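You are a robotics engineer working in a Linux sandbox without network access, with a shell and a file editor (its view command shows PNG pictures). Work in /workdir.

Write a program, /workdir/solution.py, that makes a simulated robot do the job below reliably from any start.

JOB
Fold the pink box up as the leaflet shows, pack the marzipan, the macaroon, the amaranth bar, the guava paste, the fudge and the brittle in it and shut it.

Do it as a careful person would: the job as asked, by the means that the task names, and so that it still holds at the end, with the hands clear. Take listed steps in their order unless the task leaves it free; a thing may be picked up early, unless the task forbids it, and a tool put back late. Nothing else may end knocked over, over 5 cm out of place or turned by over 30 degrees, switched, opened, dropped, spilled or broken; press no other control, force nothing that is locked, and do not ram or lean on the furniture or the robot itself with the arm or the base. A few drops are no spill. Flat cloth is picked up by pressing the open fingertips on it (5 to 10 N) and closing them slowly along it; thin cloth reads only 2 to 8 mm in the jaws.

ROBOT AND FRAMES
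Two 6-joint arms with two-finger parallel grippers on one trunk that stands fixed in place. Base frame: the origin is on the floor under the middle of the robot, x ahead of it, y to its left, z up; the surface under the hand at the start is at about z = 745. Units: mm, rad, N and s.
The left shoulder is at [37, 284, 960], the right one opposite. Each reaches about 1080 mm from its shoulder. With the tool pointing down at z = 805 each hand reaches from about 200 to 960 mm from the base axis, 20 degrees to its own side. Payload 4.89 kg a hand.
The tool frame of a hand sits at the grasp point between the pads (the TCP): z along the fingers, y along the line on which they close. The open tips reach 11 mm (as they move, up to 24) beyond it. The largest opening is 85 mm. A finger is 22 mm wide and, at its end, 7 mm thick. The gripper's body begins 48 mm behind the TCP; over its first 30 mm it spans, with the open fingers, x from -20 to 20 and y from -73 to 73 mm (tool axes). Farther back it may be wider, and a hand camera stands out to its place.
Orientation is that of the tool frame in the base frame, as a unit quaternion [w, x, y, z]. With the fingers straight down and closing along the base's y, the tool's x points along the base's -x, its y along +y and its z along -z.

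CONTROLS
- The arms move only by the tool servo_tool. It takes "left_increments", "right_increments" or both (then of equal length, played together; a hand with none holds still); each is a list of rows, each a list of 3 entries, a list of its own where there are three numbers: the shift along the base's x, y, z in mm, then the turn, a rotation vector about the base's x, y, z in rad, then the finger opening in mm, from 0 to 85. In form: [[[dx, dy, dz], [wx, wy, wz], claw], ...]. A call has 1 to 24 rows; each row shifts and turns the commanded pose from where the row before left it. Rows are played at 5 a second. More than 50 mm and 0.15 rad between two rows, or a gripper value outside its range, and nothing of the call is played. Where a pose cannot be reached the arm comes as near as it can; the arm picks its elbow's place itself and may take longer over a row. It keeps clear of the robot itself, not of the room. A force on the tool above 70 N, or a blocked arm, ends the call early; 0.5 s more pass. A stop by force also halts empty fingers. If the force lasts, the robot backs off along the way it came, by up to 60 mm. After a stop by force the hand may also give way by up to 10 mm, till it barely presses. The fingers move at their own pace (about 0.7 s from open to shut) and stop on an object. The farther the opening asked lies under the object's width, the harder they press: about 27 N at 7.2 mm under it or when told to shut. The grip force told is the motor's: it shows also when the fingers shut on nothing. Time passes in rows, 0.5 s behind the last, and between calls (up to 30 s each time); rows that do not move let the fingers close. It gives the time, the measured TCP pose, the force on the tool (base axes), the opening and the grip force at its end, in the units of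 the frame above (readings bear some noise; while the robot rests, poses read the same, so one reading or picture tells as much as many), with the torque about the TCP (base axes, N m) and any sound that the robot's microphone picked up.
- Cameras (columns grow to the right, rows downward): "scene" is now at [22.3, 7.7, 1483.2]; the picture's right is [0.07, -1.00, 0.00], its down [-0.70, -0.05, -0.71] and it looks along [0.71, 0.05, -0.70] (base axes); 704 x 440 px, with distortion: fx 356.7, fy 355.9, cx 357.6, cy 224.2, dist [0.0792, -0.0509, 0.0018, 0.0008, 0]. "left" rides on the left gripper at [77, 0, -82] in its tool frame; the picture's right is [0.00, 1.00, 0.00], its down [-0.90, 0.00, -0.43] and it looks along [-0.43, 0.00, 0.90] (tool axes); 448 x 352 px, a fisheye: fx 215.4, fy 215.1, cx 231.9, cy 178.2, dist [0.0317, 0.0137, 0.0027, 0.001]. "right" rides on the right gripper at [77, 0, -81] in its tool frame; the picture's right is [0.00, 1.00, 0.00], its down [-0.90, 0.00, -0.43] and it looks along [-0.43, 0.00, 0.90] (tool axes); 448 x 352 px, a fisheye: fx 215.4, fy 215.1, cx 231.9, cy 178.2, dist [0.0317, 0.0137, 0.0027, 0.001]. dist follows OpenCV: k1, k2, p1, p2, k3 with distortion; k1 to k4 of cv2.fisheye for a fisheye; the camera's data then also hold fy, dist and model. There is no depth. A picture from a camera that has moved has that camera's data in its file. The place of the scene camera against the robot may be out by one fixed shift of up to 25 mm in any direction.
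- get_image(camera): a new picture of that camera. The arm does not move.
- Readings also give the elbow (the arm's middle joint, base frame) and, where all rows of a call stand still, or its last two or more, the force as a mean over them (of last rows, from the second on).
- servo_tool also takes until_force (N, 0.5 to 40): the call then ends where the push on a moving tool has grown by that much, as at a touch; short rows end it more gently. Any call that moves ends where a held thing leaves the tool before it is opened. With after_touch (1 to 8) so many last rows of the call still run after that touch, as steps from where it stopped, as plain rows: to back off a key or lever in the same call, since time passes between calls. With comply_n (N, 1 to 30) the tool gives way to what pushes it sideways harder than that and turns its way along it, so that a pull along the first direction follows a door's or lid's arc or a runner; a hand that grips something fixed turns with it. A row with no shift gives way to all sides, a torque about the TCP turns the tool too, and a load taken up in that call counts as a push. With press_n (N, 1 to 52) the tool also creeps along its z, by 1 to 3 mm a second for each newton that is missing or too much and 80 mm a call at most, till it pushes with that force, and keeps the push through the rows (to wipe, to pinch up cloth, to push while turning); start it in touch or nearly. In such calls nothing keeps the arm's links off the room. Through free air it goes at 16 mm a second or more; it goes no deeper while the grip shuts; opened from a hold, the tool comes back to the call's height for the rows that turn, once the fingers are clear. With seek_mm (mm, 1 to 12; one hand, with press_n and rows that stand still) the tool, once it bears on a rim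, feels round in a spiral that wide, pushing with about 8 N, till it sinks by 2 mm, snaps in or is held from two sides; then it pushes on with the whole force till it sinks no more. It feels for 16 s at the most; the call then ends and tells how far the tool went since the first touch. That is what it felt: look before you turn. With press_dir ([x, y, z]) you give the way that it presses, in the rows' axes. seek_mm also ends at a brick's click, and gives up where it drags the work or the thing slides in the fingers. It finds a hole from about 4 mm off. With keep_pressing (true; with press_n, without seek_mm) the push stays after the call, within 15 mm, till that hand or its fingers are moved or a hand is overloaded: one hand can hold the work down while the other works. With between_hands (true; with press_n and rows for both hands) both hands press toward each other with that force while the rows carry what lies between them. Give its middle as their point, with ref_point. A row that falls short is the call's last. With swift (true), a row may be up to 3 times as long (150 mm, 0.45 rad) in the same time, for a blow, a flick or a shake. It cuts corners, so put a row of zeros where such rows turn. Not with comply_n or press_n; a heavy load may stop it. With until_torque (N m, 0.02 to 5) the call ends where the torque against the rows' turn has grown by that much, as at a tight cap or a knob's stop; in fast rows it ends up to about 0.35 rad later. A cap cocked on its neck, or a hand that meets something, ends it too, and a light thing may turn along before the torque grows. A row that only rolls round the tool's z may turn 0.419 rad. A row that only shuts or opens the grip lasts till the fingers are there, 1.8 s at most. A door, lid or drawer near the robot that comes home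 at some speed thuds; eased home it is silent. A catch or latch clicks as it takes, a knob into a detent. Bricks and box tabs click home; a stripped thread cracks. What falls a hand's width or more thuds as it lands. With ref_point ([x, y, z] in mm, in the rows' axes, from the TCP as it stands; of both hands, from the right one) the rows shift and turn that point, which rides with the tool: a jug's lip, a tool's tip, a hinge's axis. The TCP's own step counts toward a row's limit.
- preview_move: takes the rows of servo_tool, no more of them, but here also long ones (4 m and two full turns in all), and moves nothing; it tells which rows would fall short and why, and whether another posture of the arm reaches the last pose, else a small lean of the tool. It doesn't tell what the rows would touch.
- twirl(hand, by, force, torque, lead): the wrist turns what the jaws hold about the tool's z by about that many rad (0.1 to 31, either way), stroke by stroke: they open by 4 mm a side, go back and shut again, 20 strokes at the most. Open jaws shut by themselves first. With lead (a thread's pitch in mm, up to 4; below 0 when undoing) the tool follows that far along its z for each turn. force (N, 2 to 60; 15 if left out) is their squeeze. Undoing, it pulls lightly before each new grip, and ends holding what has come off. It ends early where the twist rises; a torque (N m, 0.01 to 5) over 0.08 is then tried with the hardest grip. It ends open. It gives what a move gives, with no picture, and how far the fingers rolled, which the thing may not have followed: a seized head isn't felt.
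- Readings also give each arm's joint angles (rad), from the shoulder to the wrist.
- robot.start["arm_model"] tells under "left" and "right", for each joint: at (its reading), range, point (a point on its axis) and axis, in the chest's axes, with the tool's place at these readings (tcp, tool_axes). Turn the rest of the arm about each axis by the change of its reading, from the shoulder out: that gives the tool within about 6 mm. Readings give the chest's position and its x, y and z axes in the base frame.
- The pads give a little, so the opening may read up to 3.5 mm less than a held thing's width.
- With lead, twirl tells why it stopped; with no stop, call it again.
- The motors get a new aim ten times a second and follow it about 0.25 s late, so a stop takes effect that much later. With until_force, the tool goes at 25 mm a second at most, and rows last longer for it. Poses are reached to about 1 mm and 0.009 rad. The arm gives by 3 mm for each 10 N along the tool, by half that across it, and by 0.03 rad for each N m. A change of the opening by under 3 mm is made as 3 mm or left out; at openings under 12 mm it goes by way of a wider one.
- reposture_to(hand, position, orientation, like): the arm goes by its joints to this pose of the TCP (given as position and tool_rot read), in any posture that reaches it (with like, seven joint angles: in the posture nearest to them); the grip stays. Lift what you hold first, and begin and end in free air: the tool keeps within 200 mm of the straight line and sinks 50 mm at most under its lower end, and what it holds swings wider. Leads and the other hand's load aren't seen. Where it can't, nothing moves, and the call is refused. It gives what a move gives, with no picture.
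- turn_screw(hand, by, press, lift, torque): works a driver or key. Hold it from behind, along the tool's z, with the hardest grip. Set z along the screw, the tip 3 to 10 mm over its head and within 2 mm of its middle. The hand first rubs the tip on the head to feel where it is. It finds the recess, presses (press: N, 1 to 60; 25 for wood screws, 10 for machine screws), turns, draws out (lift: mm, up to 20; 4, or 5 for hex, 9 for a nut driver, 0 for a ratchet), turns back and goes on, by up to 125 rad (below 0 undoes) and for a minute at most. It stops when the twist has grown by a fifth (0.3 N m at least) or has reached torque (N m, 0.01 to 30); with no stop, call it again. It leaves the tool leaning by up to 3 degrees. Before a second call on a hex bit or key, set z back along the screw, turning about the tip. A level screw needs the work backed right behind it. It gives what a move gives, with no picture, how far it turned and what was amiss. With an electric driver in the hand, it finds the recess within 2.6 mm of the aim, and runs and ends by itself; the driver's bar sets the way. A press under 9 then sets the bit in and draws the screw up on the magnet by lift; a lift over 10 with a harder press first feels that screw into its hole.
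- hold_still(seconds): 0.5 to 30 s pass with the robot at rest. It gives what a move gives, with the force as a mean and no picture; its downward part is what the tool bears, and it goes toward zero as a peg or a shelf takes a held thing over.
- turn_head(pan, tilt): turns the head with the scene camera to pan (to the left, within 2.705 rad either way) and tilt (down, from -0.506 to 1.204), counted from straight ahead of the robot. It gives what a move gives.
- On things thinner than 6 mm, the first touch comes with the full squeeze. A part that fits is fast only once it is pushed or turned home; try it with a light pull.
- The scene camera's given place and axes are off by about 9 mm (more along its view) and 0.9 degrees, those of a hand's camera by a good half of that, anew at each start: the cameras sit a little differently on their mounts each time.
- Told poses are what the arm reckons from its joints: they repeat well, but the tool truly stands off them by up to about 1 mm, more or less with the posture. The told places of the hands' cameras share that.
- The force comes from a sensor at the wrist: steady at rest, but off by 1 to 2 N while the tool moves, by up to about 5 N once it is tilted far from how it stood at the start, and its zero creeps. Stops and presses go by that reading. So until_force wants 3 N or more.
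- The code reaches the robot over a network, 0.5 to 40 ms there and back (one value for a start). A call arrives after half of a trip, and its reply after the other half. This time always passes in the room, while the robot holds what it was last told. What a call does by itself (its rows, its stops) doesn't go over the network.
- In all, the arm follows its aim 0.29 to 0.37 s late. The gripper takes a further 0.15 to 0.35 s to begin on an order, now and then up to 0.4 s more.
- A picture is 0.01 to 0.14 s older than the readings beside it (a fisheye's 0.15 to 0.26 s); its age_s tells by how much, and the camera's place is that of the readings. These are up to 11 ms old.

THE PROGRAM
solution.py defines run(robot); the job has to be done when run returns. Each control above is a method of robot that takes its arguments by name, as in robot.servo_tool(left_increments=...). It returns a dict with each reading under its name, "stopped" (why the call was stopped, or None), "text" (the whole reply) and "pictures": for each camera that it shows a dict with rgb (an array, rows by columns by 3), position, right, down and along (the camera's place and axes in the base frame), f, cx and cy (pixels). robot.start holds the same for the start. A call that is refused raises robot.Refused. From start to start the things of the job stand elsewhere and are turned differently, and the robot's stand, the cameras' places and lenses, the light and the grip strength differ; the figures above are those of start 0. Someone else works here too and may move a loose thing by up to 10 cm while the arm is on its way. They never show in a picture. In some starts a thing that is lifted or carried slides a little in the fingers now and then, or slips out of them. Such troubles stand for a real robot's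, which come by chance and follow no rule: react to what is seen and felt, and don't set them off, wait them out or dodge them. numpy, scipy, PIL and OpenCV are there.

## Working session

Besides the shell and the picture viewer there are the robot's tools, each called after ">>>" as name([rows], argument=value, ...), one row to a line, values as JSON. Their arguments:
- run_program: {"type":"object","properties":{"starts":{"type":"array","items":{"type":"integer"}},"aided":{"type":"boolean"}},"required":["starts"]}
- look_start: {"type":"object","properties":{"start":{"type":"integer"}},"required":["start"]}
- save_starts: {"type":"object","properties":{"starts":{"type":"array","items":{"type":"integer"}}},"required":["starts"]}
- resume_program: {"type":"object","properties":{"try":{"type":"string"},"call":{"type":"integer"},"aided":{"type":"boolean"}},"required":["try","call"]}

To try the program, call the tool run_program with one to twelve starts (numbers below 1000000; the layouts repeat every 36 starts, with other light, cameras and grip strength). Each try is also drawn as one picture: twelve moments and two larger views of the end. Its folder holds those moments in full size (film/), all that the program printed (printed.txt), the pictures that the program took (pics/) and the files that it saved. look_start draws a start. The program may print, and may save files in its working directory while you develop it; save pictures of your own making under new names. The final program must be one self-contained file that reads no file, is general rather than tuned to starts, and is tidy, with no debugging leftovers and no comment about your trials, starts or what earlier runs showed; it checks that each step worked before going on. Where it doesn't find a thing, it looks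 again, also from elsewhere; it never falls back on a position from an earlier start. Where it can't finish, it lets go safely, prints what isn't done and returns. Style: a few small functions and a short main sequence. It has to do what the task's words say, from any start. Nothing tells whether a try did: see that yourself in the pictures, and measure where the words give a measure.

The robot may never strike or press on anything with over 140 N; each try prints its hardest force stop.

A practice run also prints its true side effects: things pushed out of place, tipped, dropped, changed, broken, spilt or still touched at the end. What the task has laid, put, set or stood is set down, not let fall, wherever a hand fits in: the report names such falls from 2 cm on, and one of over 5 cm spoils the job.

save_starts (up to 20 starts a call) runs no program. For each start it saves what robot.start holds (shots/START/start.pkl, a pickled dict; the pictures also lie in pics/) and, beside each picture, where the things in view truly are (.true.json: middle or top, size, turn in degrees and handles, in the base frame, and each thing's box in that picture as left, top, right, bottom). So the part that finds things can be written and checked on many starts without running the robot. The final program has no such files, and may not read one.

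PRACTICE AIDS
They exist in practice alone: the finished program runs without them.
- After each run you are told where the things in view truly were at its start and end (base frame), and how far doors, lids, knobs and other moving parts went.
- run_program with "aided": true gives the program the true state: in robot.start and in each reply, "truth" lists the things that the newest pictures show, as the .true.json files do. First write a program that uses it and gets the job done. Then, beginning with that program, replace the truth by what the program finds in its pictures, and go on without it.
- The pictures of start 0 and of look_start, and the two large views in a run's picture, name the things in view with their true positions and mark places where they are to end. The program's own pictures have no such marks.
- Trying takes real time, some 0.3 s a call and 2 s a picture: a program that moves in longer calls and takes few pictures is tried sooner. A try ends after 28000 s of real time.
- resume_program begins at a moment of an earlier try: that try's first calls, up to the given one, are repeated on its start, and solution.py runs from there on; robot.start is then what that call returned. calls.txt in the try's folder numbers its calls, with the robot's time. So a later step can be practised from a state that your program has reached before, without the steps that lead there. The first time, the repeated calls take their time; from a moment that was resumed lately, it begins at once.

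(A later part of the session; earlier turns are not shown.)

```bash
cd /workdir; cat src/a_core.py src/b_eyes.py
```

```text
"""Fold the pink box, pack the six sweets in it and shut it.

Lengths are in mm and angles in degrees. The box frame has its origin on the table under the
middle of the floor, Y toward the lid, Z up, and X toward the side that is far from the robot.
"""
import re
from collections import namedtuple
from contextlib import suppress
from itertools import product

import cv2
import numpy as np
from scipy.ndimage import gaussian_filter
from scipy.optimize import linear_sum_assignment
from scipy.signal import fftconvolve
from scipy.spatial.transform import Rotation

LEFT, RIGHT = HANDS = ("left", "right")
EX, EY, UP = np.eye(3)
DOWN = np.diag([-1.0, 1.0, -1.0])       # fingers down, closing along y, camera toward -x
STAY = (None, None)                     # a waypoint that only lets time pass
TABLE_Z = 745.0
STIFFNESS = 2.6                         # N per mm of an arm that pushes down
SHOULDER = {LEFT: np.array([60.0, 420.0]), RIGHT: np.array([60.0, -420.0])}


class Failed(Exception):
    """A step that did not work."""


# ---------------------------------------------------------------- geometry

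def vec(*values):
    return np.array(values, float)


def sin(angle):
    return np.sin(np.radians(angle))


def cos(angle):
    return np.cos(np.radians(angle))


def heading(v):
    return np.degrees(np.arctan2(v[1], v[0]))


def wrap(angle, period=360):
    return (angle + period / 2) % period - period / 2


def rx(a):
    return np.array([[1, 0, 0], [0, cos(a), -sin(a)], [0, sin(a), cos(a)]])


def ry(a):
    return np.array([[cos(a), 0, sin(a)], [0, 1, 0], [-sin(a), 0, cos(a)]])


def rz(a):
    return np.array([[cos(a), -sin(a), 0], [sin(a), cos(a), 0], [0, 0, 1]])


def tip(gap, finger=0, edge=0):
    """A point at the fingers' ends in the tool frame: between them, or on the pad of finger +-1."""
    reach = np.interp(gap, [0, 20, 40, 60, 73, 85], [24.1, 24.3, 22.6, 19.1, 15.6, 11.2])
    return vec(edge, finger * gap / 2, reach)


def dip(turn, gap):
    """How far the fingers' lowest corner lies under the point between their ends."""
    return 11 * abs(turn[2, 0]) + max(gap / 2, 4) * abs(turn[2, 1])


def leaning(hand, point, roll):
    """Fingers down, but leaning toward the hand's shoulder as far as reaching the point takes."""
    away = point[:2] - SHOULDER[hand]
    lean = np.degrees(np.arcsin(np.clip((np.linalg.norm(away) - 870) / 266, 0, 0.75)))
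    return rz(heading(away)) @ ry(-lean) @ rz(roll) @ DOWN


# ---------------------------------------------------------------- moving the arms

class Arms:
    """Moves the hands through waypoints (point, orientation, opening, spot of the tool that goes
    to the point), given in the working frame. None keeps what was there before."""

    def __init__(self, robot):
        self.robot, self.last, self.clicks, self.pressing = robot, robot.start, 0, {}
        self.aim = {hand: self.pose(hand) for hand in HANDS}
        self.claw = {hand: min(85.0, self.gap(hand)) for hand in HANDS}
        self.set_frame((0, 0, 0))

    def set_frame(self, place):
        self.origin, self.axes = vec(place[0], place[1], TABLE_Z), rz(place[2])

    def pose(self, hand):
        w, x, y, z = self.last[hand + "_tool_rot"]
        return vec(*self.last[hand + "_position"]), Rotation.from_quat([x, y, z, w]).as_matrix()

    def gap(self, hand):
        return max(0.0, self.last[hand + "_finger_gap"])

    def force(self, hand):
        return self.axes.T @ self.last[hand + "_force"]

    def height(self, hand):
        position, turn = self.pose(hand)
        return (position + turn @ tip(self.gap(hand)))[2] - TABLE_Z

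    def squeezes(self, newtons):
        return 12 < self.gap(RIGHT) < 56 and self.last["right_finger_force"] > newtons

    def holds_sweet(self):
        """The grip force reads noisily, so a light grip is given three readings."""
        for _ in range(2):
            if not self.squeezes(0.3):
                self.wait(0.5)
        return self.squeezes(0.3)

    def note(self, reply):
        self.last = reply
        self.clicks += sum(line.count("click") for line in reply["text"].splitlines() if "heard" in line)
        trace(self, reply)  #dev

    def wait(self, seconds):
        self.note(self.robot.hold_still(seconds=seconds))

    def settle(self, hand):
        """Takes the pose that the hand rests at as the one that it was told."""
        self.wait(0.5)
        self.aim[hand] = self.pose(hand)

    def poses(self, hand, way, step, turn):
        """Cuts waypoints into poses that lie one row apart."""
        (position, rot), claw, out = self.aim[hand], self.claw[hand], []
        for point, orient, gap, spot in (tuple(w) + (None,) * (4 - len(w)) for w in way):
            claw = claw if gap is None else float(gap)
            rot2 = rot if orient is None else self.axes @ orient
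            spot = tip(claw) if spot is None else spot
            position2 = position if point is None else self.origin + self.axes @ point - rot2 @ spot
            shift, swing = position2 - position, Rotation.from_matrix(rot2 @ rot.T).as_rotvec()
            count = max(1, int(np.ceil(max(np.linalg.norm(shift) / step, np.linalg.norm(swing) / turn))))
            out += [(position + shift * k, Rotation.from_rotvec(swing * k).as_matrix() @ rot, claw)
                    for k in np.arange(1, count + 1) / count]
            position, rot = position2, rot2
        return out

    def rows(self, hand, poses):
        out = []
        for position, rot, claw in poses:
            shift = position - self.aim[hand][0]
            swing = Rotation.from_matrix(rot @ self.aim[hand][1].T).as_rotvec()
            shift *= min(1, 49.9 / (np.linalg.norm(shift) + 1e-9))
            swing *= min(1, 0.149 / (np.linalg.norm(swing) + 1e-9))
            out.append([shift.tolist(), swing.tolist(), claw])
            self.aim[hand] = self.aim[hand][0] + shift, Rotation.from_rotvec(swing).as_matrix() @ self.aim[hand][1]
            self.claw[hand] = claw
        return out

    def move(self, ways, step=45.0, turn=0.14, **options):
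        """Plays the ways of one or both hands; tells whether a touch ended them."""
        plan = {hand: self.poses(hand, way, step, turn) for hand, way in ways.items()}
        length = max(len(poses) for poses in plan.values())
        plan = {hand: poses + poses[-1:] * (length - len(poses)) for hand, poses in plan.items()}
        done = resumed = 0
        while done < length:
            rows = {hand + "_increments": self.rows(hand, poses[done:done + 24]) for hand, poses in plan.items()}
            self.note(self.robot.servo_tool(**rows, **options))
            why = self.last["stopped"]
            if not why:
                done += 24
                continue
            self.aim.update({hand: self.pose(hand) for hand in plan})
            row = re.search(r"row (\d+)", why)
            if "held thing" in why and row and resumed < 6:     # card that slides off a pad counts as that
                done, resumed = done + int(row.group(1)) - 1, resumed + 1
            elif "until_force" in options:
                return True
            else:
                raise Failed("an arm was stopped: " + why)
        for hand in plan:
            astray = np.linalg.norm(self.pose(hand)[0] - self.aim[hand][0])
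            if astray > 4 and np.linalg.norm(self.force(hand)) < 3 and "press_n" not in options:
                say("   ASTRAY", hand, (self.pose(hand)[0] - self.aim[hand][0]).round(1))  #dev
                self.settle(hand)
        return False

    def go(self, hand, *way, **options):
        return self.move({hand: way}, **options)

    def shift(self, hand, by, **options):
        point = self.axes.T @ (self.aim[hand][0] - self.origin) + by
        return self.go(hand, (point, None, None, vec(0, 0, 0)), **options)

    def grip(self, hand, gap):
        self.go(hand, (None, None, gap))

    def press(self, hand, newtons, way=-UP, rows=3, **options):
        self.go(hand, *[STAY] * rows, press_n=newtons, press_dir=(self.axes @ way).tolist(), **options)

    def bear_down(self, hand, newtons):
        """Keeps a hand that touches the work pressing on it while the other one moves."""
        self.shift(hand, -UP * newtons / 3.1, step=6)
        self.press(hand, newtons, keep_pressing=True)
        self.pressing[hand] = newtons

    def touch_down(self, spots, newtons):
        """Brings hands from free air onto these spots; tells how much higher each would push with the given force."""
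        self.move({hand: [(point + UP * 10, *rest), STAY, STAY] for hand, (point, *rest) in spots.items()})
        free = {hand: self.force(hand)[2] for hand in spots}
        self.move({hand: [spot, STAY, STAY] for hand, spot in spots.items()}, step=6)
        return {hand: np.clip((self.force(hand)[2] - free[hand] - newtons) / STIFFNESS, -5, 5) for hand in spots}

    def let_go(self, hand, height=100):
        """Frees a hand from what it holds or presses on, and lifts it to at least this height."""
        self.pressing.pop(hand, None)
        if 1.5 < self.gap(hand) < 56:
            self.grip(hand, self.gap(hand) + 28)
        self.shift(hand, UP * max(20, height - self.height(hand)))
        self.settle(hand)


class Eyes:
    """What the hands' cameras have shown of the table's edge, the box and the sweets."""

    def __init__(self, arms):
        self.arms, self.edge, self.folds, self.sweets, self.neighbours = arms, 600, {}, {}, {}
        self.unpacked = {name: [look] for name, look in SWEETS.items()}
        self.mounts, self.woods = {hand: np.zeros(6) for hand in HANDS}, {hand: [] for hand in HANDS}
        self.first = [self.view(hand, arms.last) for hand in HANDS]
        self.edge = table_edge(self.first)
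        self.good_fit = 0.3             # all that can be asked till the mounts are known

    def view(self, hand, reply):
        return View(reply["pictures"][hand], self.mounts[hand], self.woods[hand], self.edge)

    def look(self, spots):
        self.arms.move({hand: [spot, STAY, STAY] for hand, spot in spots.items()})
        return snap(self, spots)  #dev
        return [self.view(hand, self.arms.robot.get_image(camera=hand)) for hand in spots]

    def expect(self, place):
        self.place = place
        self.arms.set_frame(place)

    def locate(self, views, shapes, reach=108, turns=18):
        """Finds the box, folded to one of these shapes, where it was or so far from there."""
        starts = self.place, search_box(views, self.place, shapes[-1], reach, turns)
        fits = [fit_box(views, start, folds, 40) for start in starts for folds in shapes]
        place, quality = max(fits, key=lambda fit: fit[1] - np.linalg.norm(fit[0] - self.place) / (10 * reach))
        if quality > self.good_fit:
            self.expect(place)
        located(self, place, quality)  #dev
        return quality > self.good_fit

    def check(self, spots, after=(), halfway=()):
        """Finds the box from these spots, else from higher up; tells whether it has the folds after a step."""
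        old, new = ({**self.folds, **dict(folds)} for folds in (halfway, after))
        self.arms.set_frame(self.place)
        for away in ((0, 0, 0), (0, 0, 60), (-40, 0, 120)):
            views = self.look({hand: (point + away, *rest) for hand, (point, *rest) in spots.items()})
            if self.locate(views, [old, new] if after else [new]):
                if after: say('   evidence %.2f' % evidence(views, self.place, old, new), after)  #dev
                if after and evidence(views, self.place, old, new) < 0.5:
                    return False
                self.folds = new
                return True
        raise Failed("the box is not to be seen")

    def survey(self):
        """Looks over the table from more and more places, till the blank and the sweets are found."""
        views, found = [], False
        for tilt, *spots in ((12, (740, 250), (740, -100)), (-3, (830, 330), (840, -190)),
                             (12, (700, 420), (720, -280)), (-8, (850, 220), (820, -60))):
            self.arms.set_frame((0, 0, 0))
            views += self.look({hand: (vec(*spot, 240), ry(tilt) @ DOWN, 85) for hand, spot in zip(HANDS, spots)})
            self.place = vec(self.edge + 200, 250, 0)
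            found = len(views) > 2 and self.locate(views, [{}], 180, 54)
            if found and self.take_stock(views[1::2]):
                return
        if not found:
            raise Failed("the blank is not to be seen")

    def calibrate(self):
        """Learns how the cameras sit on their mounts by looking at the blank with the hands turned three ways."""
        views = []
        for roll, x, y, z in ((0, 40, 150, 200), (70, 10, 170, 190), (-90, -20, 130, 170)):
            views += self.look({LEFT: (vec(x, y, z), rz(roll) @ DOWN, 85),
                                RIGHT: (vec(x, -y, z), rx(12) @ rz(-roll) @ DOWN, 85)})
        self.locate(views, [{}])
        self.expect(fit_box(views, self.place, {}, 40, list(self.mounts.values()))[0])
        self.edge, self.good_fit = table_edge(self.first), 0.45
        self.take_stock(self.overview + views[1::2])
        located(self, self.place, 0); say('   edge', self.edge, 'mounts', np.round(list(self.mounts.values()), 1).tolist())  #dev

    def in_box(self, points):
        """Points that are given in x, y and height over the table, in the box frame."""
        return (points - vec(*self.place[:2], 0)) @ rz(self.place[2])

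    def before_box(self):
        return vec(*self.place[:2], 0) - rz(self.place[2]) @ EY * 140

    def open_ground(self, points):
        """Where a sweet could lie: on the table, in reach and outside the box."""
        x, y, _ = np.moveaxis(self.in_box(points), -1, 0)
        near = (points[..., 0] > self.edge) & (np.linalg.norm(points[..., :2] - SHOULDER[RIGHT], axis=-1) < 1090)
        return near & ((np.abs(x) > 108) | (y < -110))

    def take_stock(self, views):
        """Notes where the sweets lie; tells whether all are seen."""
        self.overview = views
        self.sweets.update(find_sweets(views, self.unpacked, RIGHT_SIDE, 260, self.open_ground, self.sweets))
        return len(self.sweets) == len(SWEETS)

    def look_down(self, point, turn, offsets, reach):
        """The sweets round a point, seen with the right hand so far from it."""
        self.arms.set_frame((0, 0, 0))
        views = [self.look({RIGHT: (point + offset - turn[:, 2] * 20, turn, 85)})[0] for offset in offsets]
        return find_sweets(views, self.unpacked, point, reach, self.open_ground, self.sweets)

    def close_up(self, name):
        """Finds a sweet anew from right above where it was noted; tells whether it is there."""
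        point, yaw, *_ = self.sweets[name]
        self.neighbours = self.look_down(point, grasp_turn(point, yaw), (UP * 170, UP * 105), 130)
        seen = self.neighbours.pop(name, None)
        del self.sweets[name]
        if seen and np.linalg.norm(seen.point - point) < 32:
            self.sweets[name] = seen
        return name in self.sweets

    def room(self, point, yaw, width):
        """The room that its neighbours leave on either side of a sweet that is taken across this yaw."""
        rims = [(rim_points(other) - point) @ rz(yaw) for other in self.neighbours.values()]
        across = vec(-99, 99, *[y for rim in rims for x, y, _ in rim if abs(x) < 17])
        return vec(-across[across < 0].max(), across[across >= 0].min()) - width / 2

    def hunt(self, name, start):
        """Looks for a sweet from high up, all the way from a point to the box; tells whether it is found."""
        self.sweets.pop(name, None)
        way = np.linspace(start, self.before_box(), 1 + round(np.linalg.norm(start - self.before_box()) / 140))
        found = [self.look_down(point, grasp_turn(point), ((-40, -50, 230), (-90, 40, 210)), 200) for point in way]
        for sighting in sorted((each[name] for each in found if name in each), key=lambda each: -each.score):
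            self.sweets[name] = sighting
            if self.close_up(name):
                return True
        return False

    def sweet(self, name, lost):
        """A close sighting of a sweet. One that was lost is not expected where it was."""
        start = self.sweets[name].point if name in self.sweets else RIGHT_SIDE
        if not lost and name in self.sweets and self.close_up(name):
            return self.sweets[name]
        for aside in ((0, 0, 0), (-60, -110, 0), (-60, 110, 0), (-140, 0, 0)):
            if self.hunt(name, start + aside):
                return self.sweets[name]
        raise Failed(f"the {name} is not to be seen")
```

```bash
cd /workdir; sed -n 1,330p src/c_job.py
```

```text
# ---------------------------------------------------------------- doing and checking

FINGERS_ACROSS = rz(-90) @ DOWN         # closing along X, camera toward the lid
FRONT_HINGE, BACK_HINGE = vec(0, -96.6, 0), vec(0, 96.6, 1.5)


def attempt(arms, eyes, spots, after, fold, *args, halfway=()):
    """Makes a fold, and makes it again until the pictures from these spots show it."""
    for _ in range(3):
        try:
            fold(arms, *args)
        except Failed:
            say('   FAILED', fold.__name__)  #dev
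            for hand in spots:
                arms.let_go(hand)
            for hand, newtons in arms.pressing.items():
                arms.press(hand, newtons, keep_pressing=True)
        if eyes.check(spots, after, halfway):
            return
    raise Failed("the card does not stay folded")


def pin(arms, eyes, hand, y, turn, spots):
    """Pins the box down with a closed fingertip on its floor; tells whether it still lay where it was."""
    place, corner = eyes.place, tip(0, edge=11 * np.sign(-turn[2, 0]))
    arms.go(hand, *[(vec(0, y, z), turn, 0, corner) for z in (95, 45)])
    if not arms.go(hand, (vec(0, y, 12), turn, 0, corner), until_force=10):
        arms.go(hand, (vec(0, y, 3), turn, 0, corner))
        arms.bear_down(hand, 33)
    show(arms, 'hold', hand)  #dev
    eyes.check(spots)
    if hand in arms.pressing and np.all(np.abs(eyes.place - place) < (10, 15, 6)):
        return True
    arms.let_go(hand)
    return False


def work_place(eyes, inset, yaw, room, least_y):
    """A place for the box so far in from the table's edge, with room between it and the sweets."""
    x = eyes.edge + inset
    clear = [point[1] + np.sqrt(max(0, room ** 2 - (point[0] - x) ** 2)) for point, *_ in eyes.sweets.values()]
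    return vec(x, max([least_y, *clear]), yaw)


# ---------------------------------------------------------------- placing the blank

def drag_spots(arms, x, z, gap):
    """A spot over the blank for each hand."""
    spots = {}
    for hand, y, roll in ((LEFT, 200, 0), (RIGHT, -160, 70)):
        turn = arms.axes.T @ leaning(hand, arms.origin + arms.axes @ (x, y, 0), roll)
        spots[hand] = vec(x, y, z + dip(turn, 0)), turn, gap
    return spots


def drag(arms, shift, ahead):
    """Draws the blank along with a closed fingertip of each hand; they lose a part of the way."""
    spots = drag_spots(arms, ahead, 1, 0)
    arms.move({hand: [(point + UP * 70, turn, 0), STAY] for hand, (point, turn, _) in spots.items()})
    rise = arms.touch_down(spots, 9)
    ways = {hand: [(arms.axes.T @ (*part[:2], 0) + rz(part[2]) @ point + UP * rise[hand], None)
                   for part in np.linspace(0, shift, 5)] for hand, (point, _, _) in spots.items()}
    arms.move({hand: way + [STAY] for hand, way in ways.items()}, step=30)
    show(arms, 'dragged')  #dev
    arms.move({hand: [(way[-1][0] + UP * z, None) for z in (12, 70)] for hand, way in ways.items()})


def slide_blank(arms, eyes, slack):
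    """Drags the blank, look by look, to where its near side overhangs the table's edge."""
    goal, gain, weight = work_place(eyes, 104, -15, 300, 190), 1.3, vec(1, 1, 10)
    say('goal', goal.round())  #dev
    for _ in range(10):
        start, miss = eyes.place, goal - eyes.place
        if np.all(np.abs(miss) < slack):
            return
        if miss[0] < -40:               # keep away from the sweets on the way
            miss[1] = max(miss[1], 0)
        shift = miss + np.clip(miss * (gain - 1), -80, 80)
        drag(arms, shift, np.clip((miss[0] - shift[0]) / 2, -40, 40))
        eyes.expect(start + miss * 0.8)
        eyes.check(drag_spots(arms, 0, 140, 85))
        gain = np.clip(0.92 * (shift * weight @ shift) / max(1, (eyes.place - start) * weight @ shift), 1, 2.2)
        say('   cmd', shift.round(), 'moved', (eyes.place - start).round(), 'gain %.2f' % gain)  #dev
    raise Failed("the blank does not slide to the table's edge")


def place_blank(arms, eyes):
    eyes.survey()
    eyes.check(drag_spots(arms, 0, 140, 85))
    slide_blank(arms, eyes, (12, 25, 6))
    eyes.calibrate()
    for _ in range(3):
        slide_blank(arms, eyes, (5, 14, 3))
        arms.go(LEFT, (vec(-50, 140, 150), FINGERS_ACROSS, 85))
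        if pin(arms, eyes, RIGHT, -55, rx(35) @ rz(90) @ DOWN, {LEFT: (vec(-50, 40, 130), FINGERS_ACROSS, 85)}):
            return
    raise Failed("the blank does not stay in place")


# ---------------------------------------------------------------- sides and ears

def peel_far_side(arms, hinge):
    """Lifts the far side off the table by the friction of a pad pushed against its edge."""
    turn, pad, width = ry(5) @ FINGERS_ACROSS, tip(60, 1), 47.8
    start = hinge + EX * (width + 9) - UP * 1.2
    arms.go(LEFT, (start + UP * 70, turn, 60, pad))
    start = start + UP * arms.touch_down({LEFT: (start, turn, 60, pad)}, 3)[LEFT]
    pushed = start - EX * 11
    arms.go(LEFT, (start, turn, 60, pad), (pushed, turn, 60, pad), step=4)
    show(arms, 'at edge z %.1f' % start[2], LEFT)  #dev
    arms.press(LEFT, 16, -EX, rows=6)
    arms.go(LEFT, *[(pushed - EX * width + (width - a / 48) * vec(cos(a), 0, sin(a)), turn, 60, pad)
                    for a in np.linspace(8, 48, 6)], step=10)
    show(arms, 'peeled', LEFT)  #dev
    arms.shift(LEFT, vec(22, 0, 3))
    arms.settle(LEFT)


def fold_side(arms, side):
    """Folds a side up and well over, so that it springs back to upright."""
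    hinge, out = vec(side * 91.5, 10, 0), side * EX

    def on_face(a, radius):
        return hinge + UP * 1.5 + radius * (out * cos(a) + UP * sin(a)) + 1.5 * (out * sin(a) - UP * cos(a))

    def under_edge(a, tilt):
        turn = ry(side * tilt) @ FINGERS_ACROSS
        return on_face(a, 47.8) + turn[:, 2] * 14 - out * 1.0, turn, 60, tip(60, side)

    def over(a):
        gap = np.interp(a, [88, 120], [60, 30])
        return on_face(a, 39), ry(side * 5) @ FINGERS_ACROSS, gap, tip(gap, side)

    if side > 0:
        peel_far_side(arms, hinge)
        rise = [under_edge(a, 5) for a in np.arange(20, 84, 9)]
    else:                               # this side overhangs the table's edge
        rise = [under_edge(a, np.interp(a, [0, 83], [45, 5])) for a in np.arange(-7, 84, 9)]
    first, rest = rise[0][0], rise[0][1:]
    outside = first + out * (12 if side > 0 else 23)
    arms.go(LEFT, (outside + UP * (25 if side > 0 else 70), *rest), (outside, *rest), *rise,
            *[over(a) for a in np.linspace(88, 146, 8)], STAY, STAY)
    show(arms, 'over', LEFT)  #dev
    arms.wait(4)
    arms.go(LEFT, *[over(a) for a in (130, 113, 96, 80)],
            *[(hinge + out * 22 + UP * z, over(0)[1], 60, tip(60, side)) for z in (40, 75)])


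def fold_sides(arms, eyes):
    for side in (-1, 1):
        spots = {LEFT: (vec(side * 50, 40, 130), FINGERS_ACROSS, 85)}
        attempt(arms, eyes, spots, {("side", side): 79}, fold_side, side)


def fold_ear(arms, hand, side, end, turn):
    """Sweeps an ear inward with one finger, then pinches it flat against its side."""
    inner = -1 if turn[0, 1] * side > 0 else 1
    pivot = vec(side * 93.5, end * 93.2, 18)

    def sweep(a):
        along, normal = vec(-side * sin(a), end * cos(a), 0), vec(side * cos(a), end * sin(a), 0)
        clear = 1.5 + 11 * abs(normal @ turn[:, 0]) + 3.5 * abs(normal @ turn[:, 1])
        gap = np.interp(a, [0, 80], [16, 55])
        return pivot + along * 40 + normal * clear, turn, gap, tip(gap, inner) + EY * inner * 3.5

    def pinch(gap, lift=0):
        return vec(side * 91.5, end * 67.2, 18 + lift), turn, gap, tip(gap, -inner)

    first = sweep(-20)
    arms.go(hand, (first[0] + UP * 55, *first[1:]), STAY, STAY, first, *[sweep(a) for a in np.linspace(-7, 125, 10)],
            *[pinch(gap) for gap in (40, 30, 22, 17)], STAY, STAY)
    show(arms, 'ear over', hand)  #dev
    arms.go(hand, pinch(25), pinch(25), pinch(25, 56))


def fold_ears(arms, eyes):
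    spots = {LEFT: (vec(0, 70, 140), FINGERS_ACROSS, 85)}
    for side in (1, -1):
        attempt(arms, eyes, spots, {("ear", side, 1): 86}, fold_ear, LEFT, side, 1, FINGERS_ACROSS)
    turn = rx(27) @ rz(90) @ DOWN
    spots = {RIGHT: (vec(0, -110, 130), turn, 85)}
    arms.let_go(RIGHT)
    eyes.check(spots)
    if not any(pin(arms, eyes, LEFT, 45, rx(-25) @ FINGERS_ACROSS, spots) for _ in range(3)):
        raise Failed("the box does not stay in place")
    for side in (1, -1):
        attempt(arms, eyes, spots, {("ear", side, -1): 86}, fold_ear, RIGHT, side, -1, turn)


# ---------------------------------------------------------------- the double front wall

def front_pose(y, z, tilt, gap, x=0):
    """The right hand's outer pad, so far inward from the front hinge and so high."""
    return FRONT_HINGE + vec(x, y, z), rx(tilt) @ ry(-15) @ DOWN, gap, tip(gap, -1, 8)


def wall_pose(y, z, tilt, gap):
    return front_pose(y, z, tilt, gap, -50)


def grip_near_side(arms):
    point, turn = vec(-91.5, 35, 16), rx(-15) @ FINGERS_ACROSS
    arms.let_go(LEFT)
    arms.go(LEFT, (point + (-14, 0, 70), turn, 66), STAY, STAY, (point - EX * 14, turn, 66))
    arms.go(LEFT, (point, turn, 0), *[STAY] * 3)
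    show(arms, 'side grip', LEFT)  #dev
    if arms.gap(LEFT) < 1.5:
        raise Failed("the near side is not in the fingers")


def raise_front(arms):
    """Tips the box to get a finger under the front strip, and stands the strip up."""
    def arc(a):
        radius = np.interp(a, [0, 50, 100], [92, 86, 80])
        return front_pose(-radius * cos(a), radius * sin(a), np.interp(a, [30, 90], [33, 10]), 60)

    grip_near_side(arms)
    arms.go(RIGHT, (vec(0, -160, 130), rx(22) @ DOWN, 60), front_pose(-116, 110, 33, 60), front_pose(-116, 40, 33, 60))
    arms.shift(LEFT, UP * 33, step=15)
    show(arms, 'box lifted')  #dev
    arms.go(RIGHT, front_pose(-116, 3, 33, 60), STAY, STAY, front_pose(-92, 3, 33, 60), front_pose(-92, 6, 33, 60))
    arms.shift(LEFT, -UP * 33, step=15)
    arms.bear_down(LEFT, 18)
    arms.go(RIGHT, *[arc(a) for a in range(10, 91, 8)])
    show(arms, 'front up', RIGHT)  #dev
    arms.go(RIGHT, *[arc(a) for a in (75, 60, 45)], front_pose(-100, 60, 0, 60), front_pose(-110, 70, 0, 60))


def roll_front(arms):
    """Breaks the two top creases in turn by rolling the strip over the ears with the closed fingers."""
    def over_top(a):
        clear = 1.5 + 4 * abs(cos(a + 35))
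        return 24 * sin(a) - clear * cos(a), 51.7 + 24 * cos(a) + clear * sin(a), 35

    def way(*points):
        return [front_pose(*point, 0, -30) for point in points]

    arms.go(RIGHT, *way((-112, 125, 20)), *[STAY] * 3)
    arms.go(RIGHT, *way((-100, 40, 35), *[(-76 * cos(a) - 5, 76 * sin(a), 35) for a in range(40, 91, 10)],
                        *[over_top(a) for a in range(15, 91, 15)]), STAY, STAY)
    show(arms, 'rolled', RIGHT)  #dev
    arms.wait(2)
    arms.go(RIGHT, *way((38, 53, 0), (38, 20, 0)), STAY, STAY, step=6)
    show(arms, 'pushed', RIGHT)  #dev
    arms.wait(1)
    arms.go(RIGHT, *way((38, 55, 0), (20, 125, 0)), step=20)


def double_front(arms):
    """Folds the inner wall down between the right fingers, and shuts them on the wall."""
    def fold(a):
        z = np.interp(a, [40, 90], [36, 14])
        reach = vec(1 + 6.6 * min(1, a / 90) + 38 * sin(a) - 1.5 * cos(a), 51.7 + 38 * cos(a) + 1.5 * sin(a) - z)
        return wall_pose(-1, z, heading(reach), np.linalg.norm(reach))

    behind = (-85, 110), (-85, 85), (-56, 26), (-25, 26), (-10, 32), (-1, 36)
    arms.go(RIGHT, *[wall_pose(y, z, 30, 85) for y, z in behind],
            wall_pose(-1, 36, 60, 85), wall_pose(-1, 36, 60, 70), STAY, STAY)
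    show(arms, 'wall up', RIGHT)  #dev
    arms.go(RIGHT, *map(fold, (40, 55, 70, 80, 90)), STAY, *map(fold, (100, 110, 120, 130, 140, 148)), STAY, STAY)
    show(arms, 'fold 148', RIGHT)  #dev
    arms.go(RIGHT, *[wall_pose(-1.5, *p) for p in ((18, 4, 26), (20, 0, 22), (21, 0, 18), (22, 0, 14))], *[STAY] * 3)


def lock_front(arms):
    """Presses on the wall's top while the right hand lets the shut wall slip, till the tabs click into the floor."""
    top, turn, clicks = vec(58, -90, 57), rx(-14) @ ry(9) @ FINGERS_ACROSS, arms.clicks
    for newtons in (34, 41, 48, 48):
        arms.go(RIGHT, wall_pose(3.3, 22, 0, 0), *[STAY] * 5)
        show(arms, 'clamped', RIGHT)  #dev
        arms.let_go(LEFT)
        if arms.clicks > clicks:
            break
        if newtons == 34:
            arms.go(LEFT, (vec(50, 30, 110), turn, 0))
        arms.go(LEFT, (top + UP * 30, turn, 0), (top + UP * 10, turn, 0), STAY, (top, turn, 0))
        arms.bear_down(LEFT, newtons)
        show(arms, 'pressed')  #dev
        arms.go(RIGHT, wall_pose(3.3, 14, 0, 0), STAY, wall_pose(3.3, 21, 0, 0), step=3)
        show(arms, 'slid')  #dev
        arms.go(RIGHT, wall_pose(-3, 21, 0, 14), *[STAY] * 4)
        show(arms, 'opened')  #dev
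        arms.let_go(LEFT)
        if arms.clicks > clicks:
            break
    arms.go(RIGHT, wall_pose(-17, 22, 0, 40), *[STAY] * 3, wall_pose(-17, 70, 0, 40))
    arms.go(LEFT, (vec(50, 20, 120), turn))


def shut_front(arms):
    if LEFT not in arms.pressing:
        grip_near_side(arms)
        arms.bear_down(LEFT, 18)
    double_front(arms)
    lock_front(arms)


def fold_front(arms, eyes):
    locked = {"front": 89, "top": 90, "inner": 88, ("side", -1): 89, ("side", 1): 89}
    attempt(arms, eyes, {RIGHT: front_pose(-110, 125, 0, 60)}, {"front": 39, ("side", -1): 90}, raise_front)
    attempt(arms, eyes, {RIGHT: wall_pose(-85, 110, 30, 85)}, {"front": 51, "top": 48, "inner": 24}, roll_front)
    attempt(arms, eyes, {RIGHT: wall_pose(-20, 130, 0, 85), LEFT: (vec(30, 40, 130), rx(-25) @ FINGERS_ACROSS, 85)},
            locked, shut_front)


# ---------------------------------------------------------------- back wall, wings and flap

OVER_LID = {LEFT: (vec(60, 120, 235), ry(12) @ DOWN, 85)}
LID_REST = 35                           # the angle that the back wall springs back to


def carry_box(arms, eyes, goal):
    """Carries the box by its front wall, just clear of the table."""
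    arms.move({RIGHT: [front_pose(-17, 90, 0, 40), front_pose(-17, 20, 0, 40)],
               LEFT: [(vec(0, 220, 235), *OVER_LID[LEFT][1:])]})
    arms.go(RIGHT, front_pose(3.3, 20, 0, 0), *[STAY] * 4, front_pose(3.3, 28, 0, 0))
    eyes.expect(goal)
    arms.go(RIGHT, front_pose(3.3, 28, 0, 0), front_pose(3.3, 20, 0, 0), STAY, step=20, turn=0.07)
    show(arms, 'carried', RIGHT)  #dev
    arms.go(RIGHT, front_pose(-12, 20, 0, 30), *[STAY] * 3, front_pose(-12, 80, 0, 30))
    eyes.check({RIGHT: front_pose(-30, 120, 0, 85), **OVER_LID})


def turn_box(arms, eyes):
    """Sets the box where its lid hangs over the table's edge, and pins it there."""
    inset, yaw = (np.interp(eyes.edge, [580, 680], ends) for ends in ([124, 112], [20, 31]))
    goal = work_place(eyes, inset, yaw, 200, 170)
    say('goal', goal.round())  #dev
```

```bash
cd /workdir; sed -n 330,650p src/c_job.py; cat src/z_dev.py src/x_truth.py
```

```text
    say('goal', goal.round())  #dev
    for _ in range(4):
        if np.any(np.abs(eyes.place - goal) > (12, 25, 6)):
            carry_box(arms, eyes, goal)
        elif pin(arms, eyes, RIGHT, -20, ry(-15) @ rx(20) @ DOWN, OVER_LID):
            return
    raise Failed("the box does not stay at the table's edge")


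def lid_frame(angle):
    """The lid's hinge, its direction and its inner normal when it stands at this angle."""
    return BACK_HINGE + 50.1 * rx(min(angle, 90)) @ EY, rx(angle) @ EY, rx(angle) @ UP


def raise_back(arms):
    """Stands the back wall up by lifting the lid where it overhangs the table."""
    turn = ry(-44) @ FINGERS_ACROSS

    def arc(a):
        return vec(np.interp(a, [0, 90], [-108, -100]), 96.6 + 103 * cos(a), 103 * sin(a)), turn, 0

    arms.go(LEFT, (vec(-137, 180, 110), ry(-25) @ FINGERS_ACROSS, 0), (vec(-137, 180, 30), turn, 0),
            (vec(-136, 180, -22), turn, 0), *[arc(a) for a in range(-14, 92, 7)], STAY, STAY)
    show(arms, 'lid up', LEFT)  #dev
    arms.wait(3)
    arms.go(LEFT, *[arc(a) for a in range(84, 25, -9)], (vec(-140, 190, 35), turn, 0),
            (vec(-165, 190, 200), ry(-15) @ FINGERS_ACROSS, 0))


def flap_frame(part, angle, swing, slant):
    """For a wing (part +-1) or the flap (0): the tool's orientation, the crease, outward, inner normal."""
    hinge, along, normal = lid_frame(angle)
    if part:
        out, axis, crease = part * EX, along, hinge + part * EX * 87.1 + along * 150
    else:
        out, axis, crease = along, -EX, hinge + along * 183
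    across = cos(swing) * out - sin(swing) * normal
    z = -(axis * cos(slant) + across * sin(slant))
    x = -part * (across * cos(slant) - axis * sin(slant)) if part else -EX
    return np.c_[x, np.cross(z, x), z], crease, out, normal


def twist_flap(arms, part):
    """Pinches a wing or the flap and breaks its crease by turning the hand about it."""
    top, sag = (100, 0) if part else (110, 20)
    back = 0.585 * (top - 15)           # where the card springs back to

    def pose(a, gap, rise, lift=0):
        slant = np.interp(a, [0, 100], [10, 32]) if part else 90
        turn, crease, out, normal = flap_frame(part, LID_REST + rise, -a, slant)
        point = crease + (25 if part else 18) * (cos(a) * out + sin(a) * normal) - turn[:, 2] * lift
        return point - (5 * lid_frame(LID_REST + rise)[1] if part else 0), turn, gap, vec(0, 0, 24)

    ready = pose(0, 80, -3, 125)
    arms.go(LEFT, (ready[0] + UP * 80, *ready[1:]), ready, pose(0, 80, -3))
    arms.go(LEFT, pose(0, 80, 0), pose(0, 2, 0))
    show(arms, 'pinch', LEFT)  #dev
    arms.go(LEFT, *[pose(a, 2, -sag * a / top) for a in np.linspace(8, top, top // 8)], STAY, STAY)
    show(arms, 'twisted', LEFT)  #dev
    arms.go(LEFT, *[pose(a, 8, np.interp(a, [back, top], [6, -sag])) for a in np.linspace(top - 8, back, 6)],
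            pose(back, 40, 3), pose(back, 40, 3, 100 if part else 60))


def squeeze_flap(arms, part):
    """Stands the lid up with one finger and presses a wing or the flap toward it with the other.
    The flap is bent less, so that it bears on the front wall and holds the lid shut."""
    def pose(a, angle, wider=0, lift=0, aside=0):
        swing = 90 - a / 2
        turn, crease, out, normal = flap_frame(part, angle, swing, np.clip(angle - 15, 0, 30) if part else 90)
        if not part:
            turn = rx(max(0, swing - angle + 22)) @ turn
        finger = 1 if turn[:, 1] @ (sin(swing) * out + cos(swing) * normal) < 0 else -1
        gap = min(85, 60 * cos(a / 2) + 3 * sin(a / 2) + wider)
        point = crease + out * (aside - 30) - 1.5 * normal + lift * (lid_frame(angle)[1] if part else -turn[:, 2])
        return point, turn, gap, tip(gap, finger, 11 * part)

    if part:
        approach = pose(50, 40, 30, 120, 60), pose(50, 22, 30, 60, 70), pose(50, 20, 30, 0, 45)
    else:
        approach = (vec(0, 400, 290), rx(-50) @ DOWN, 85), pose(50, 42, 30, 140), pose(50, 26, 30, 120)
    top, aside = (168, 40) if part else (148, 0)
    arms.go(LEFT, *approach, *[pose(50, angle, 30) for angle in np.linspace(20 if part else 26, 92, 10)])
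    show(arms, 'caught', LEFT)  #dev
    arms.go(LEFT, pose(50, 92, 12), *[pose(a, 92) for a in np.linspace(50, top, 12)], *[STAY] * 4)
    show(arms, 'squeezed', LEFT)  #dev
    arms.wait(1 if part else 4)
    arms.go(LEFT, *[pose(a, 92) for a in np.linspace(top - 10, 90, 5)],
            *[pose(90, angle, 15) for angle in np.linspace(85, 34, 7)],
            pose(90, 34, 35, 100, aside), pose(90, 50, 35, 140, aside))


def fold_flap(arms, part):
    twist_flap(arms, part)
    squeeze_flap(arms, part)


def fold_back(arms, eyes):
    turn_box(arms, eyes)
    attempt(arms, eyes, OVER_LID, {"back": LID_REST}, raise_back)


def fold_flaps(arms, eyes):
    for part, angle, back in ((-1, 94, LID_REST), (1, 94, LID_REST), (0, 84, 29)):
        folded, halfway = ({("flap", part): a, "back": back} for a in (angle, 52))
        attempt(arms, eyes, OVER_LID, folded, fold_flap, part, halfway=halfway)
    arms.go(LEFT, (vec(0, 340, 260), rx(-30) @ DOWN))
    arms.let_go(RIGHT, 120)


# ---------------------------------------------------------------- packing and shutting

# name: how far it is squeezed, X in the box, Y where it comes down, Y where it is left, tilt of the hand
PACKING = {
    "marzipan": (7, 37, -27, -27, 0),
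    "macaroon": (4, -35, -27, -27, 0),
    "amaranth bar": (4, 37, 38, 3, 6),
    "guava paste": (2.2, -35, 38, 3, 6),
    "fudge": (4, 37, 58, 58, 12),
    "brittle": (4, -35, 58, 58, 12),
}
PACK_LEAN = 24
FINGER_ROOM = 21                        # what an open finger needs beside a sweet
OVER_BOX = {RIGHT: (vec(0, -20, 130), rx(8) @ ry(-PACK_LEAN) @ DOWN, 85)}


def grasp_turn(point, yaw=None):
    """The hand's orientation for a sweet: closing across it, and leaning enough to reach it."""
    away = point[:2] - SHOULDER[RIGHT]
    off = 0 if yaw is None else wrap(yaw - heading(away), 180)
    for lean, tilt in ((PACK_LEAN, 0), (28, 0), (28, 6), (31, 6), (31, 12), (32, 18)):
        turn = rz(heading(away) + off) @ rx(-np.sign(off) * tilt) @ ry(-lean) @ DOWN
        if 266 * turn[:2, 2] @ away / np.linalg.norm(away) >= np.linalg.norm(away) - 905:
            break
    return turn


def take(arms, point, turn, width, squeeze):
    """Shuts the fingers on a sweet, no harder than it takes; tells how high their ends stand over its foot."""
    spot, low = tip(width), 2.5 + dip(turn, width)
    arms.go(RIGHT, *[(point + UP * z, turn, width + 18, spot) for z in (70, 36)], STAY)
    arms.go(RIGHT, (point + UP * low, turn, None, spot), STAY, until_force=5)
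    if arms.height(RIGHT) < point[2] + low + 9:
        for deeper in (0, 1.5, 3):
            arms.grip(RIGHT, width - squeeze - deeper)
            say('   grip', arms.last['right_finger_gap'], arms.last['right_finger_force'])  #dev
            if arms.squeezes(1):
                break
            arms.grip(RIGHT, width + 10)
    return max(low, arms.height(RIGHT) - point[2])


def blocked(eyes, sighting):
    """For a sweet that the front wall or a neighbour keeps a finger from: the yaw across which
    it can be taken instead, and the shift that frees it."""
    point, yaw, look, _ = sighting
    x, y, _ = eyes.in_box(point)
    if abs(x) < 120 and y > -160:
        outward = eyes.place[2] + 90
        yaw = outward if yaw is None else yaw + 90 * (abs(wrap(yaw - outward, 180)) > 45)
        return yaw, rz(eyes.place[2]) @ EY * (-172 - y)
    if yaw is not None:
        room = eyes.room(point, yaw, look.width)
        shift = np.clip((room[1] - room[0]) / 2, -13, 13)
        say('   room', room.round(), eyes.room(point, yaw + 90, look.length).round())  #dev
        if room.min() < min(FINGER_ROOM, eyes.room(point, yaw + 90, look.length).min()) and abs(shift) > 4:
            return yaw + 90, rz(yaw) @ EY * shift
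    return None


def pull_clear(arms, sighting, squeeze, across, shift):
    point, yaw, look, _ = sighting
    turn = leaning(RIGHT, point, wrap(across - heading(point[:2] - SHOULDER[RIGHT]), 180))
    take(arms, point, turn, look.width if across == yaw else look.length, squeeze)
    if arms.holds_sweet():
        arms.shift(RIGHT, shift + UP, step=15)


def pick(arms, eyes, name, lost):
    """Lifts a sweet. Returns how far it will hang under the fingertips in the box, or None if it isn't held."""
    squeeze, *_, tilt = PACKING[name]
    point, yaw, look, _ = sighting = eyes.sweet(name, lost)
    way_out = blocked(eyes, sighting)
    if way_out:
        say('   PULL', name, eyes.in_box(point).round(), way_out[1].round())  #dev
        pull_clear(arms, sighting, squeeze, *way_out)
        return None
    if yaw is None:                     # off the board, the fingers had best close along its edge
        best = heading(point[:2] - SHOULDER[RIGHT]) if point[2] else 90
        say('   room', eyes.room(point, best, look.width).round())  #dev
        yaw = max(best + vec(0, 20, -20, 40, -40, 60, -60, 80, -80),
                  key=lambda each: min(FINGER_ROOM + 3, *eyes.room(point, each, look.width)))
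        say('   turned by', round(yaw - best))  #dev
    turn = grasp_turn(point, yaw)
    low = take(arms, point, turn, look.width, squeeze)
    arms.go(RIGHT, *[(point + UP * z, turn, None, tip(look.width)) for z in (25, 36 + low)], step=20)
    pitch = np.degrees(np.arcsin(abs(turn[2, 0]))) - PACK_LEAN
    return low + look.length / 2 * abs(sin(pitch)) + look.width / 2 * sin(tilt) if arms.holds_sweet() else None


def put(arms, eyes, name, hang):
    """Carries the held sweet low over the front wall and sets it down; tells whether it came into the box."""
    _, x, entry, y, tilt = PACKING[name]
    start, width = eyes.in_box(eyes.sweets[name].point), eyes.sweets[name].look.width

    def way(*points):
        return [(vec(*point) + UP * hang, rx(tilt) @ ry(-PACK_LEAN) @ DOWN, None, tip(width)) for point in points]

    arms.set_frame(eyes.place)
    if start[1] > -160:                 # it lay beside the box
        arms.shift(RIGHT, -EY * (160 + start[1]))
    arms.go(RIGHT, *way((x, -165, 46)))
    mishap(arms, eyes, name, way, 0)  #dev
    if not arms.holds_sweet():
        return False
    arms.go(RIGHT, *way((x, -135, 66), (x, -55, 66)))
    mishap(arms, eyes, name, way, 1)  #dev
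    if not arms.holds_sweet():          # it fell on one side of the wall or the other
        arms.let_go(RIGHT, 130)
        return not eyes.hunt(name, eyes.before_box())
    arms.go(RIGHT, *way((x, entry, 50), (x, entry, 36)))
    if arms.go(RIGHT, *way(*[(x, entry, z) for z in (13, 10, 7, 5, 3)]), STAY, until_force=4):
        say('   touched', arms.height(RIGHT) - 3 - hang)  #dev
        hang = arms.height(RIGHT) - 3
    if y != entry:                      # a finger shoves the sweet before it to the front wall
        arms.go(RIGHT, *way((x, entry, 7), (x, y, 7), (x, y, 5), (x, y, 3.5)), STAY, until_force=6)
    show(arms, 'down ' + name, RIGHT)  #dev
    arms.grip(RIGHT, width + 7)
    arms.go(RIGHT, *way((x, y, 40)), (*OVER_BOX[RIGHT][:2], None, tip(width)), step=25)
    return True


def pack(arms, eyes):
    eyes.check(OVER_BOX)
    for name in PACKING:
        for again in range(6):
            hang = pick(arms, eyes, name, lost=again > 0)
            eyes.unpacked[name] = looks_after_fall(name)
            if hang is not None and put(arms, eyes, name, hang):
                break
            say('   LOST', name)  #dev
            arms.let_go(RIGHT, 130)
            eyes.check(OVER_BOX)
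        else:
            raise Failed(f"the {name} does not stay in the fingers")
        del eyes.unpacked[name]
        eyes.check(OVER_BOX)
        where(arms, name)  #dev


def swing_lid(arms):
    """Swings the lid shut with one closed hand while the other stops the box and tucks the flap in."""
    def behind_lid(angle, clear=0):
        hinge, along, normal = lid_frame(angle)
        clear += np.interp(angle, [28, 55], [12, 5])
        return hinge + along * 150 - normal * clear, rx(np.interp(angle, [28, 90, 165], [-68, -55, -25])) @ DOWN, 0

    def poke(y, z):
        return vec(-20, y, z), rx(55) @ ry(-15) @ DOWN, 0

    stop = rx(30) @ ry(-25) @ DOWN
    arms.go(RIGHT, (vec(-20, -135, 110), stop, 0), STAY, STAY, *[(vec(-20, y, 25), stop, 0) for y in (-125, -104)])
    arms.go(LEFT, *[(vec(0, y, z), behind_lid(28)[1], 0) for y, z in ((400, 290), (400, 220), (380, 90))],
            *[behind_lid(a) for a in (*np.linspace(28, 90, 8), *range(100, 161, 10), 164)], STAY)
    show(arms, 'shut 164')  #dev
    arms.go(RIGHT, (vec(-20, -125, 30), stop, 0), poke(-125, 69))
    arms.go(RIGHT, poke(-78, 69), STAY, step=12)
    show(arms, 'tucked')  #dev
    arms.move({LEFT: [behind_lid(167), behind_lid(170), STAY], RIGHT: [poke(-78, 66), poke(-82, 63), STAY]}, step=5)
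    arms.go(RIGHT, poke(-125, 69))
    show(arms, 'out')  #dev
    arms.go(LEFT, behind_lid(175), behind_lid(180), behind_lid(180, -8), STAY, until_force=15)
    show(arms, 'pressed')  #dev
    arms.wait(4)
    arms.go(LEFT, behind_lid(180, 20), step=4)
    arms.go(LEFT, behind_lid(180, 110), step=10)


def shut(arms, eyes):
    spots = {RIGHT: (vec(-30, -190, 150), ry(-20) @ rx(15) @ DOWN, 85), LEFT: (vec(0, 60, 290), rx(-15) @ DOWN, 85)}
    attempt(arms, eyes, spots, {"back": 90, "lid": 91}, swing_lid, halfway={"back": 50, "lid": 54})


# ---------------------------------------------------------------- the job

STEPS = {
    "laying the blank at the table's edge": place_blank,
    "folding the sides": fold_sides,
    "folding the ears": fold_ears,
    "folding the front wall": fold_front,
    "folding the back wall": fold_back,
    "folding the wings and the flap": fold_flaps,
    "packing the sweets": pack,
    "shutting the lid": shut,
}


def give_up(arms):
    """Sets down what is held, and lifts both hands clear."""
    for hand in HANDS:
        with suppress(Failed, arms.robot.Refused):
            arms.settle(hand)
            if hand == RIGHT and arms.holds_sweet():
                arms.shift(hand, -UP * arms.height(hand), until_force=4)
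            arms.let_go(hand, 170)


def run(robot):
    arms = Arms(robot)
    eyes = Eyes(arms)
    for count, step in enumerate(STEPS.values()):
        try:
            step(arms, eyes)
        except (Failed, robot.Refused) as why:
            give_up(arms)
            print(f"Not done ({why}):", ", ".join(list(STEPS)[count:]))
            return
    print("The box is folded, packed and shut.")


# ---------------------------------------------------------------- dev only
import os, pickle, json, time, traceback
_log=open('log.txt','w'); _dat=open('data.pkl','wb')
START=int((re.findall(r'start(\d+)',os.getcwd()) or [0])[-1]); VAR=START//36
TRUTH={}; _now=[[]]; _tag=['']; _seen=set()
def say(*a): _log.write(' '.join(map(str,a))+'\n'); _log.flush()
def absorb(reply):
    _now[0]=reply.get('truth',[])
    for t in _now[0]: TRUTH[t['name']]=dict(t,t=reply.get('t'))
def trace(arms,reply):
    absorb(reply)
    extra=[l for l in reply['text'].split('\n') if l and 'joints allow' not in l and not l.startswith(('t:','left_','right_','chest','head','stopped'))]
    if extra: say('   NOTE',str(extra)[:300])
    if reply['stopped']: say('   STOPPED',reply['stopped'][:90])
def angles():
    o=''
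    for t in _now[0]:
        if t['name']=='pink box': o+=f"box {t['centre'][0]:.0f} {t['centre'][1]:.0f} y{t['yaw']:.0f} "+(f"z{t['centre'][2]:.0f} t{t['tilt']} " if t['tilt'] else '')
    for t in sorted(_now[0],key=lambda t:t['name']):
        if 'now' in t and abs(t['now'])>1.5: o+=f"{''.join(w[0] for w in t['name'].split()[2:]) if t['name']!='pink box lid' else 'lid'}={t['now']:.0f} "
    return o
def _where(arms,k):
    p,R=arms.pose(k); return arms.axes.T@(p+R@tip(arms.gap(k))-arms.origin)
def show(arms,tag,h=None):
    o=_tag[0]=tag
    for k in HANDS:
        if h in (None,k): o+=f" |{k[0]} {np.round(_where(arms,k)).astype(int).tolist()} F{np.round(arms.force(k)).astype(int).tolist()} g{arms.gap(k):.0f}".replace(', ',' ')
    say(f"[{arms.last['t']}]",o,angles())
def snap(eyes,spots):
    arms=eyes.arms; pics={}; views=[]; now={}
    for c in spots:
        r=arms.robot.get_image(camera=c); absorb(r); now.update({t['name']:t for t in _now[0]}); views.append(eyes.view(c,r))
        if 'heard' in r['text']: say('   HEARD IN PICTURE')
        p=dict(r['pictures'][c]); p['truth']=r.get('truth',[]); p['rgb']=cv2.imencode('.png',np.asarray(p['rgb'])[...,::-1].copy())[1]; pics[c]=p
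    _now[0]=list(now.values())
    pickle.dump(dict(tag=_tag[0],t=arms.last['t'],pics=pics,truth=dict(TRUTH),state=dict({k:getattr(eyes,k,None) for k in ('place','folds','edge','mounts','woods')},packed=set(SWEETS)-set(eyes.unpacked))),_dat); _dat.flush()
    return views
def located(eyes,place,q):
    t=TRUTH.get('pink box'); e=(place-vec(*t['centre'][:2],t['yaw'])).round(1) if t else ''
    say(f"[{eyes.arms.last['t']}] LOOK",place.round(1),'q%.2f'%q,'err',e,angles())
def stock(found):
    o=''
    for n in SWEETS:
        if n in found:
            p,y,lk,s=found[n]; t=TRUTH.get(n); o+=f" | {n[:4]} {s:.2f} "+(f"e{np.linalg.norm(p[:2]-t['centre'][:2]):.0f}" if t else f"{p[0]:.0f},{p[1]:.0f}")+(f" z{p[2]:.0f}" if p[2]!=9 else '')+(f" w{lk.width}" if lk!=SWEETS[n] else '')
    say('   sweets',o)
def where(arms,name):
    o=''
    for n in SWEETS:
        t=TRUTH.get(n)
        if t: o+=f" {n[:4]} {(arms.axes.T@(vec(*t['centre'])-arms.origin)).round().astype(int).tolist()}".replace(', ',' ')+(f" tilt{t['tilt']}" if t['tilt'] else '')
        if n==name: break
    say('   at',o)
_fs=find_sweets
def find_sweets(*a): f=_fs(*a); stock(f); return f
def mishap(*a): pass
_run=run
def run(robot):
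    try: absorb(robot.start); _run(robot)
    except Exception as e: say(traceback.format_exc()); print('CRASH',repr(e)[:100])


def true_sighting(name):
    t=TRUTH[name]; l=SWEETS[name]
    return Sighting(vec(*t['centre'][:2],9 if t['centre'][2]>759 else 0),None if l.length==l.width else t['yaw'],l,1)
def _sweet(self,name,lost):
    """dev: gathers close pictures even where the search fails"""
    t=true_sighting(name)
    if name not in self.sweets or np.linalg.norm(self.sweets[name].point-t.point)>22: say('   MISSED in stock',name)
    self.sweets[name]=t
    if not self.close_up(name) or np.linalg.norm(self.sweets[name].point-true_sighting(name).point)>8:
        say('   MISSED close',name); self.sweets[name]=true_sighting(name)
    return self.sweets[name]
Eyes.sweet=_sweet
```

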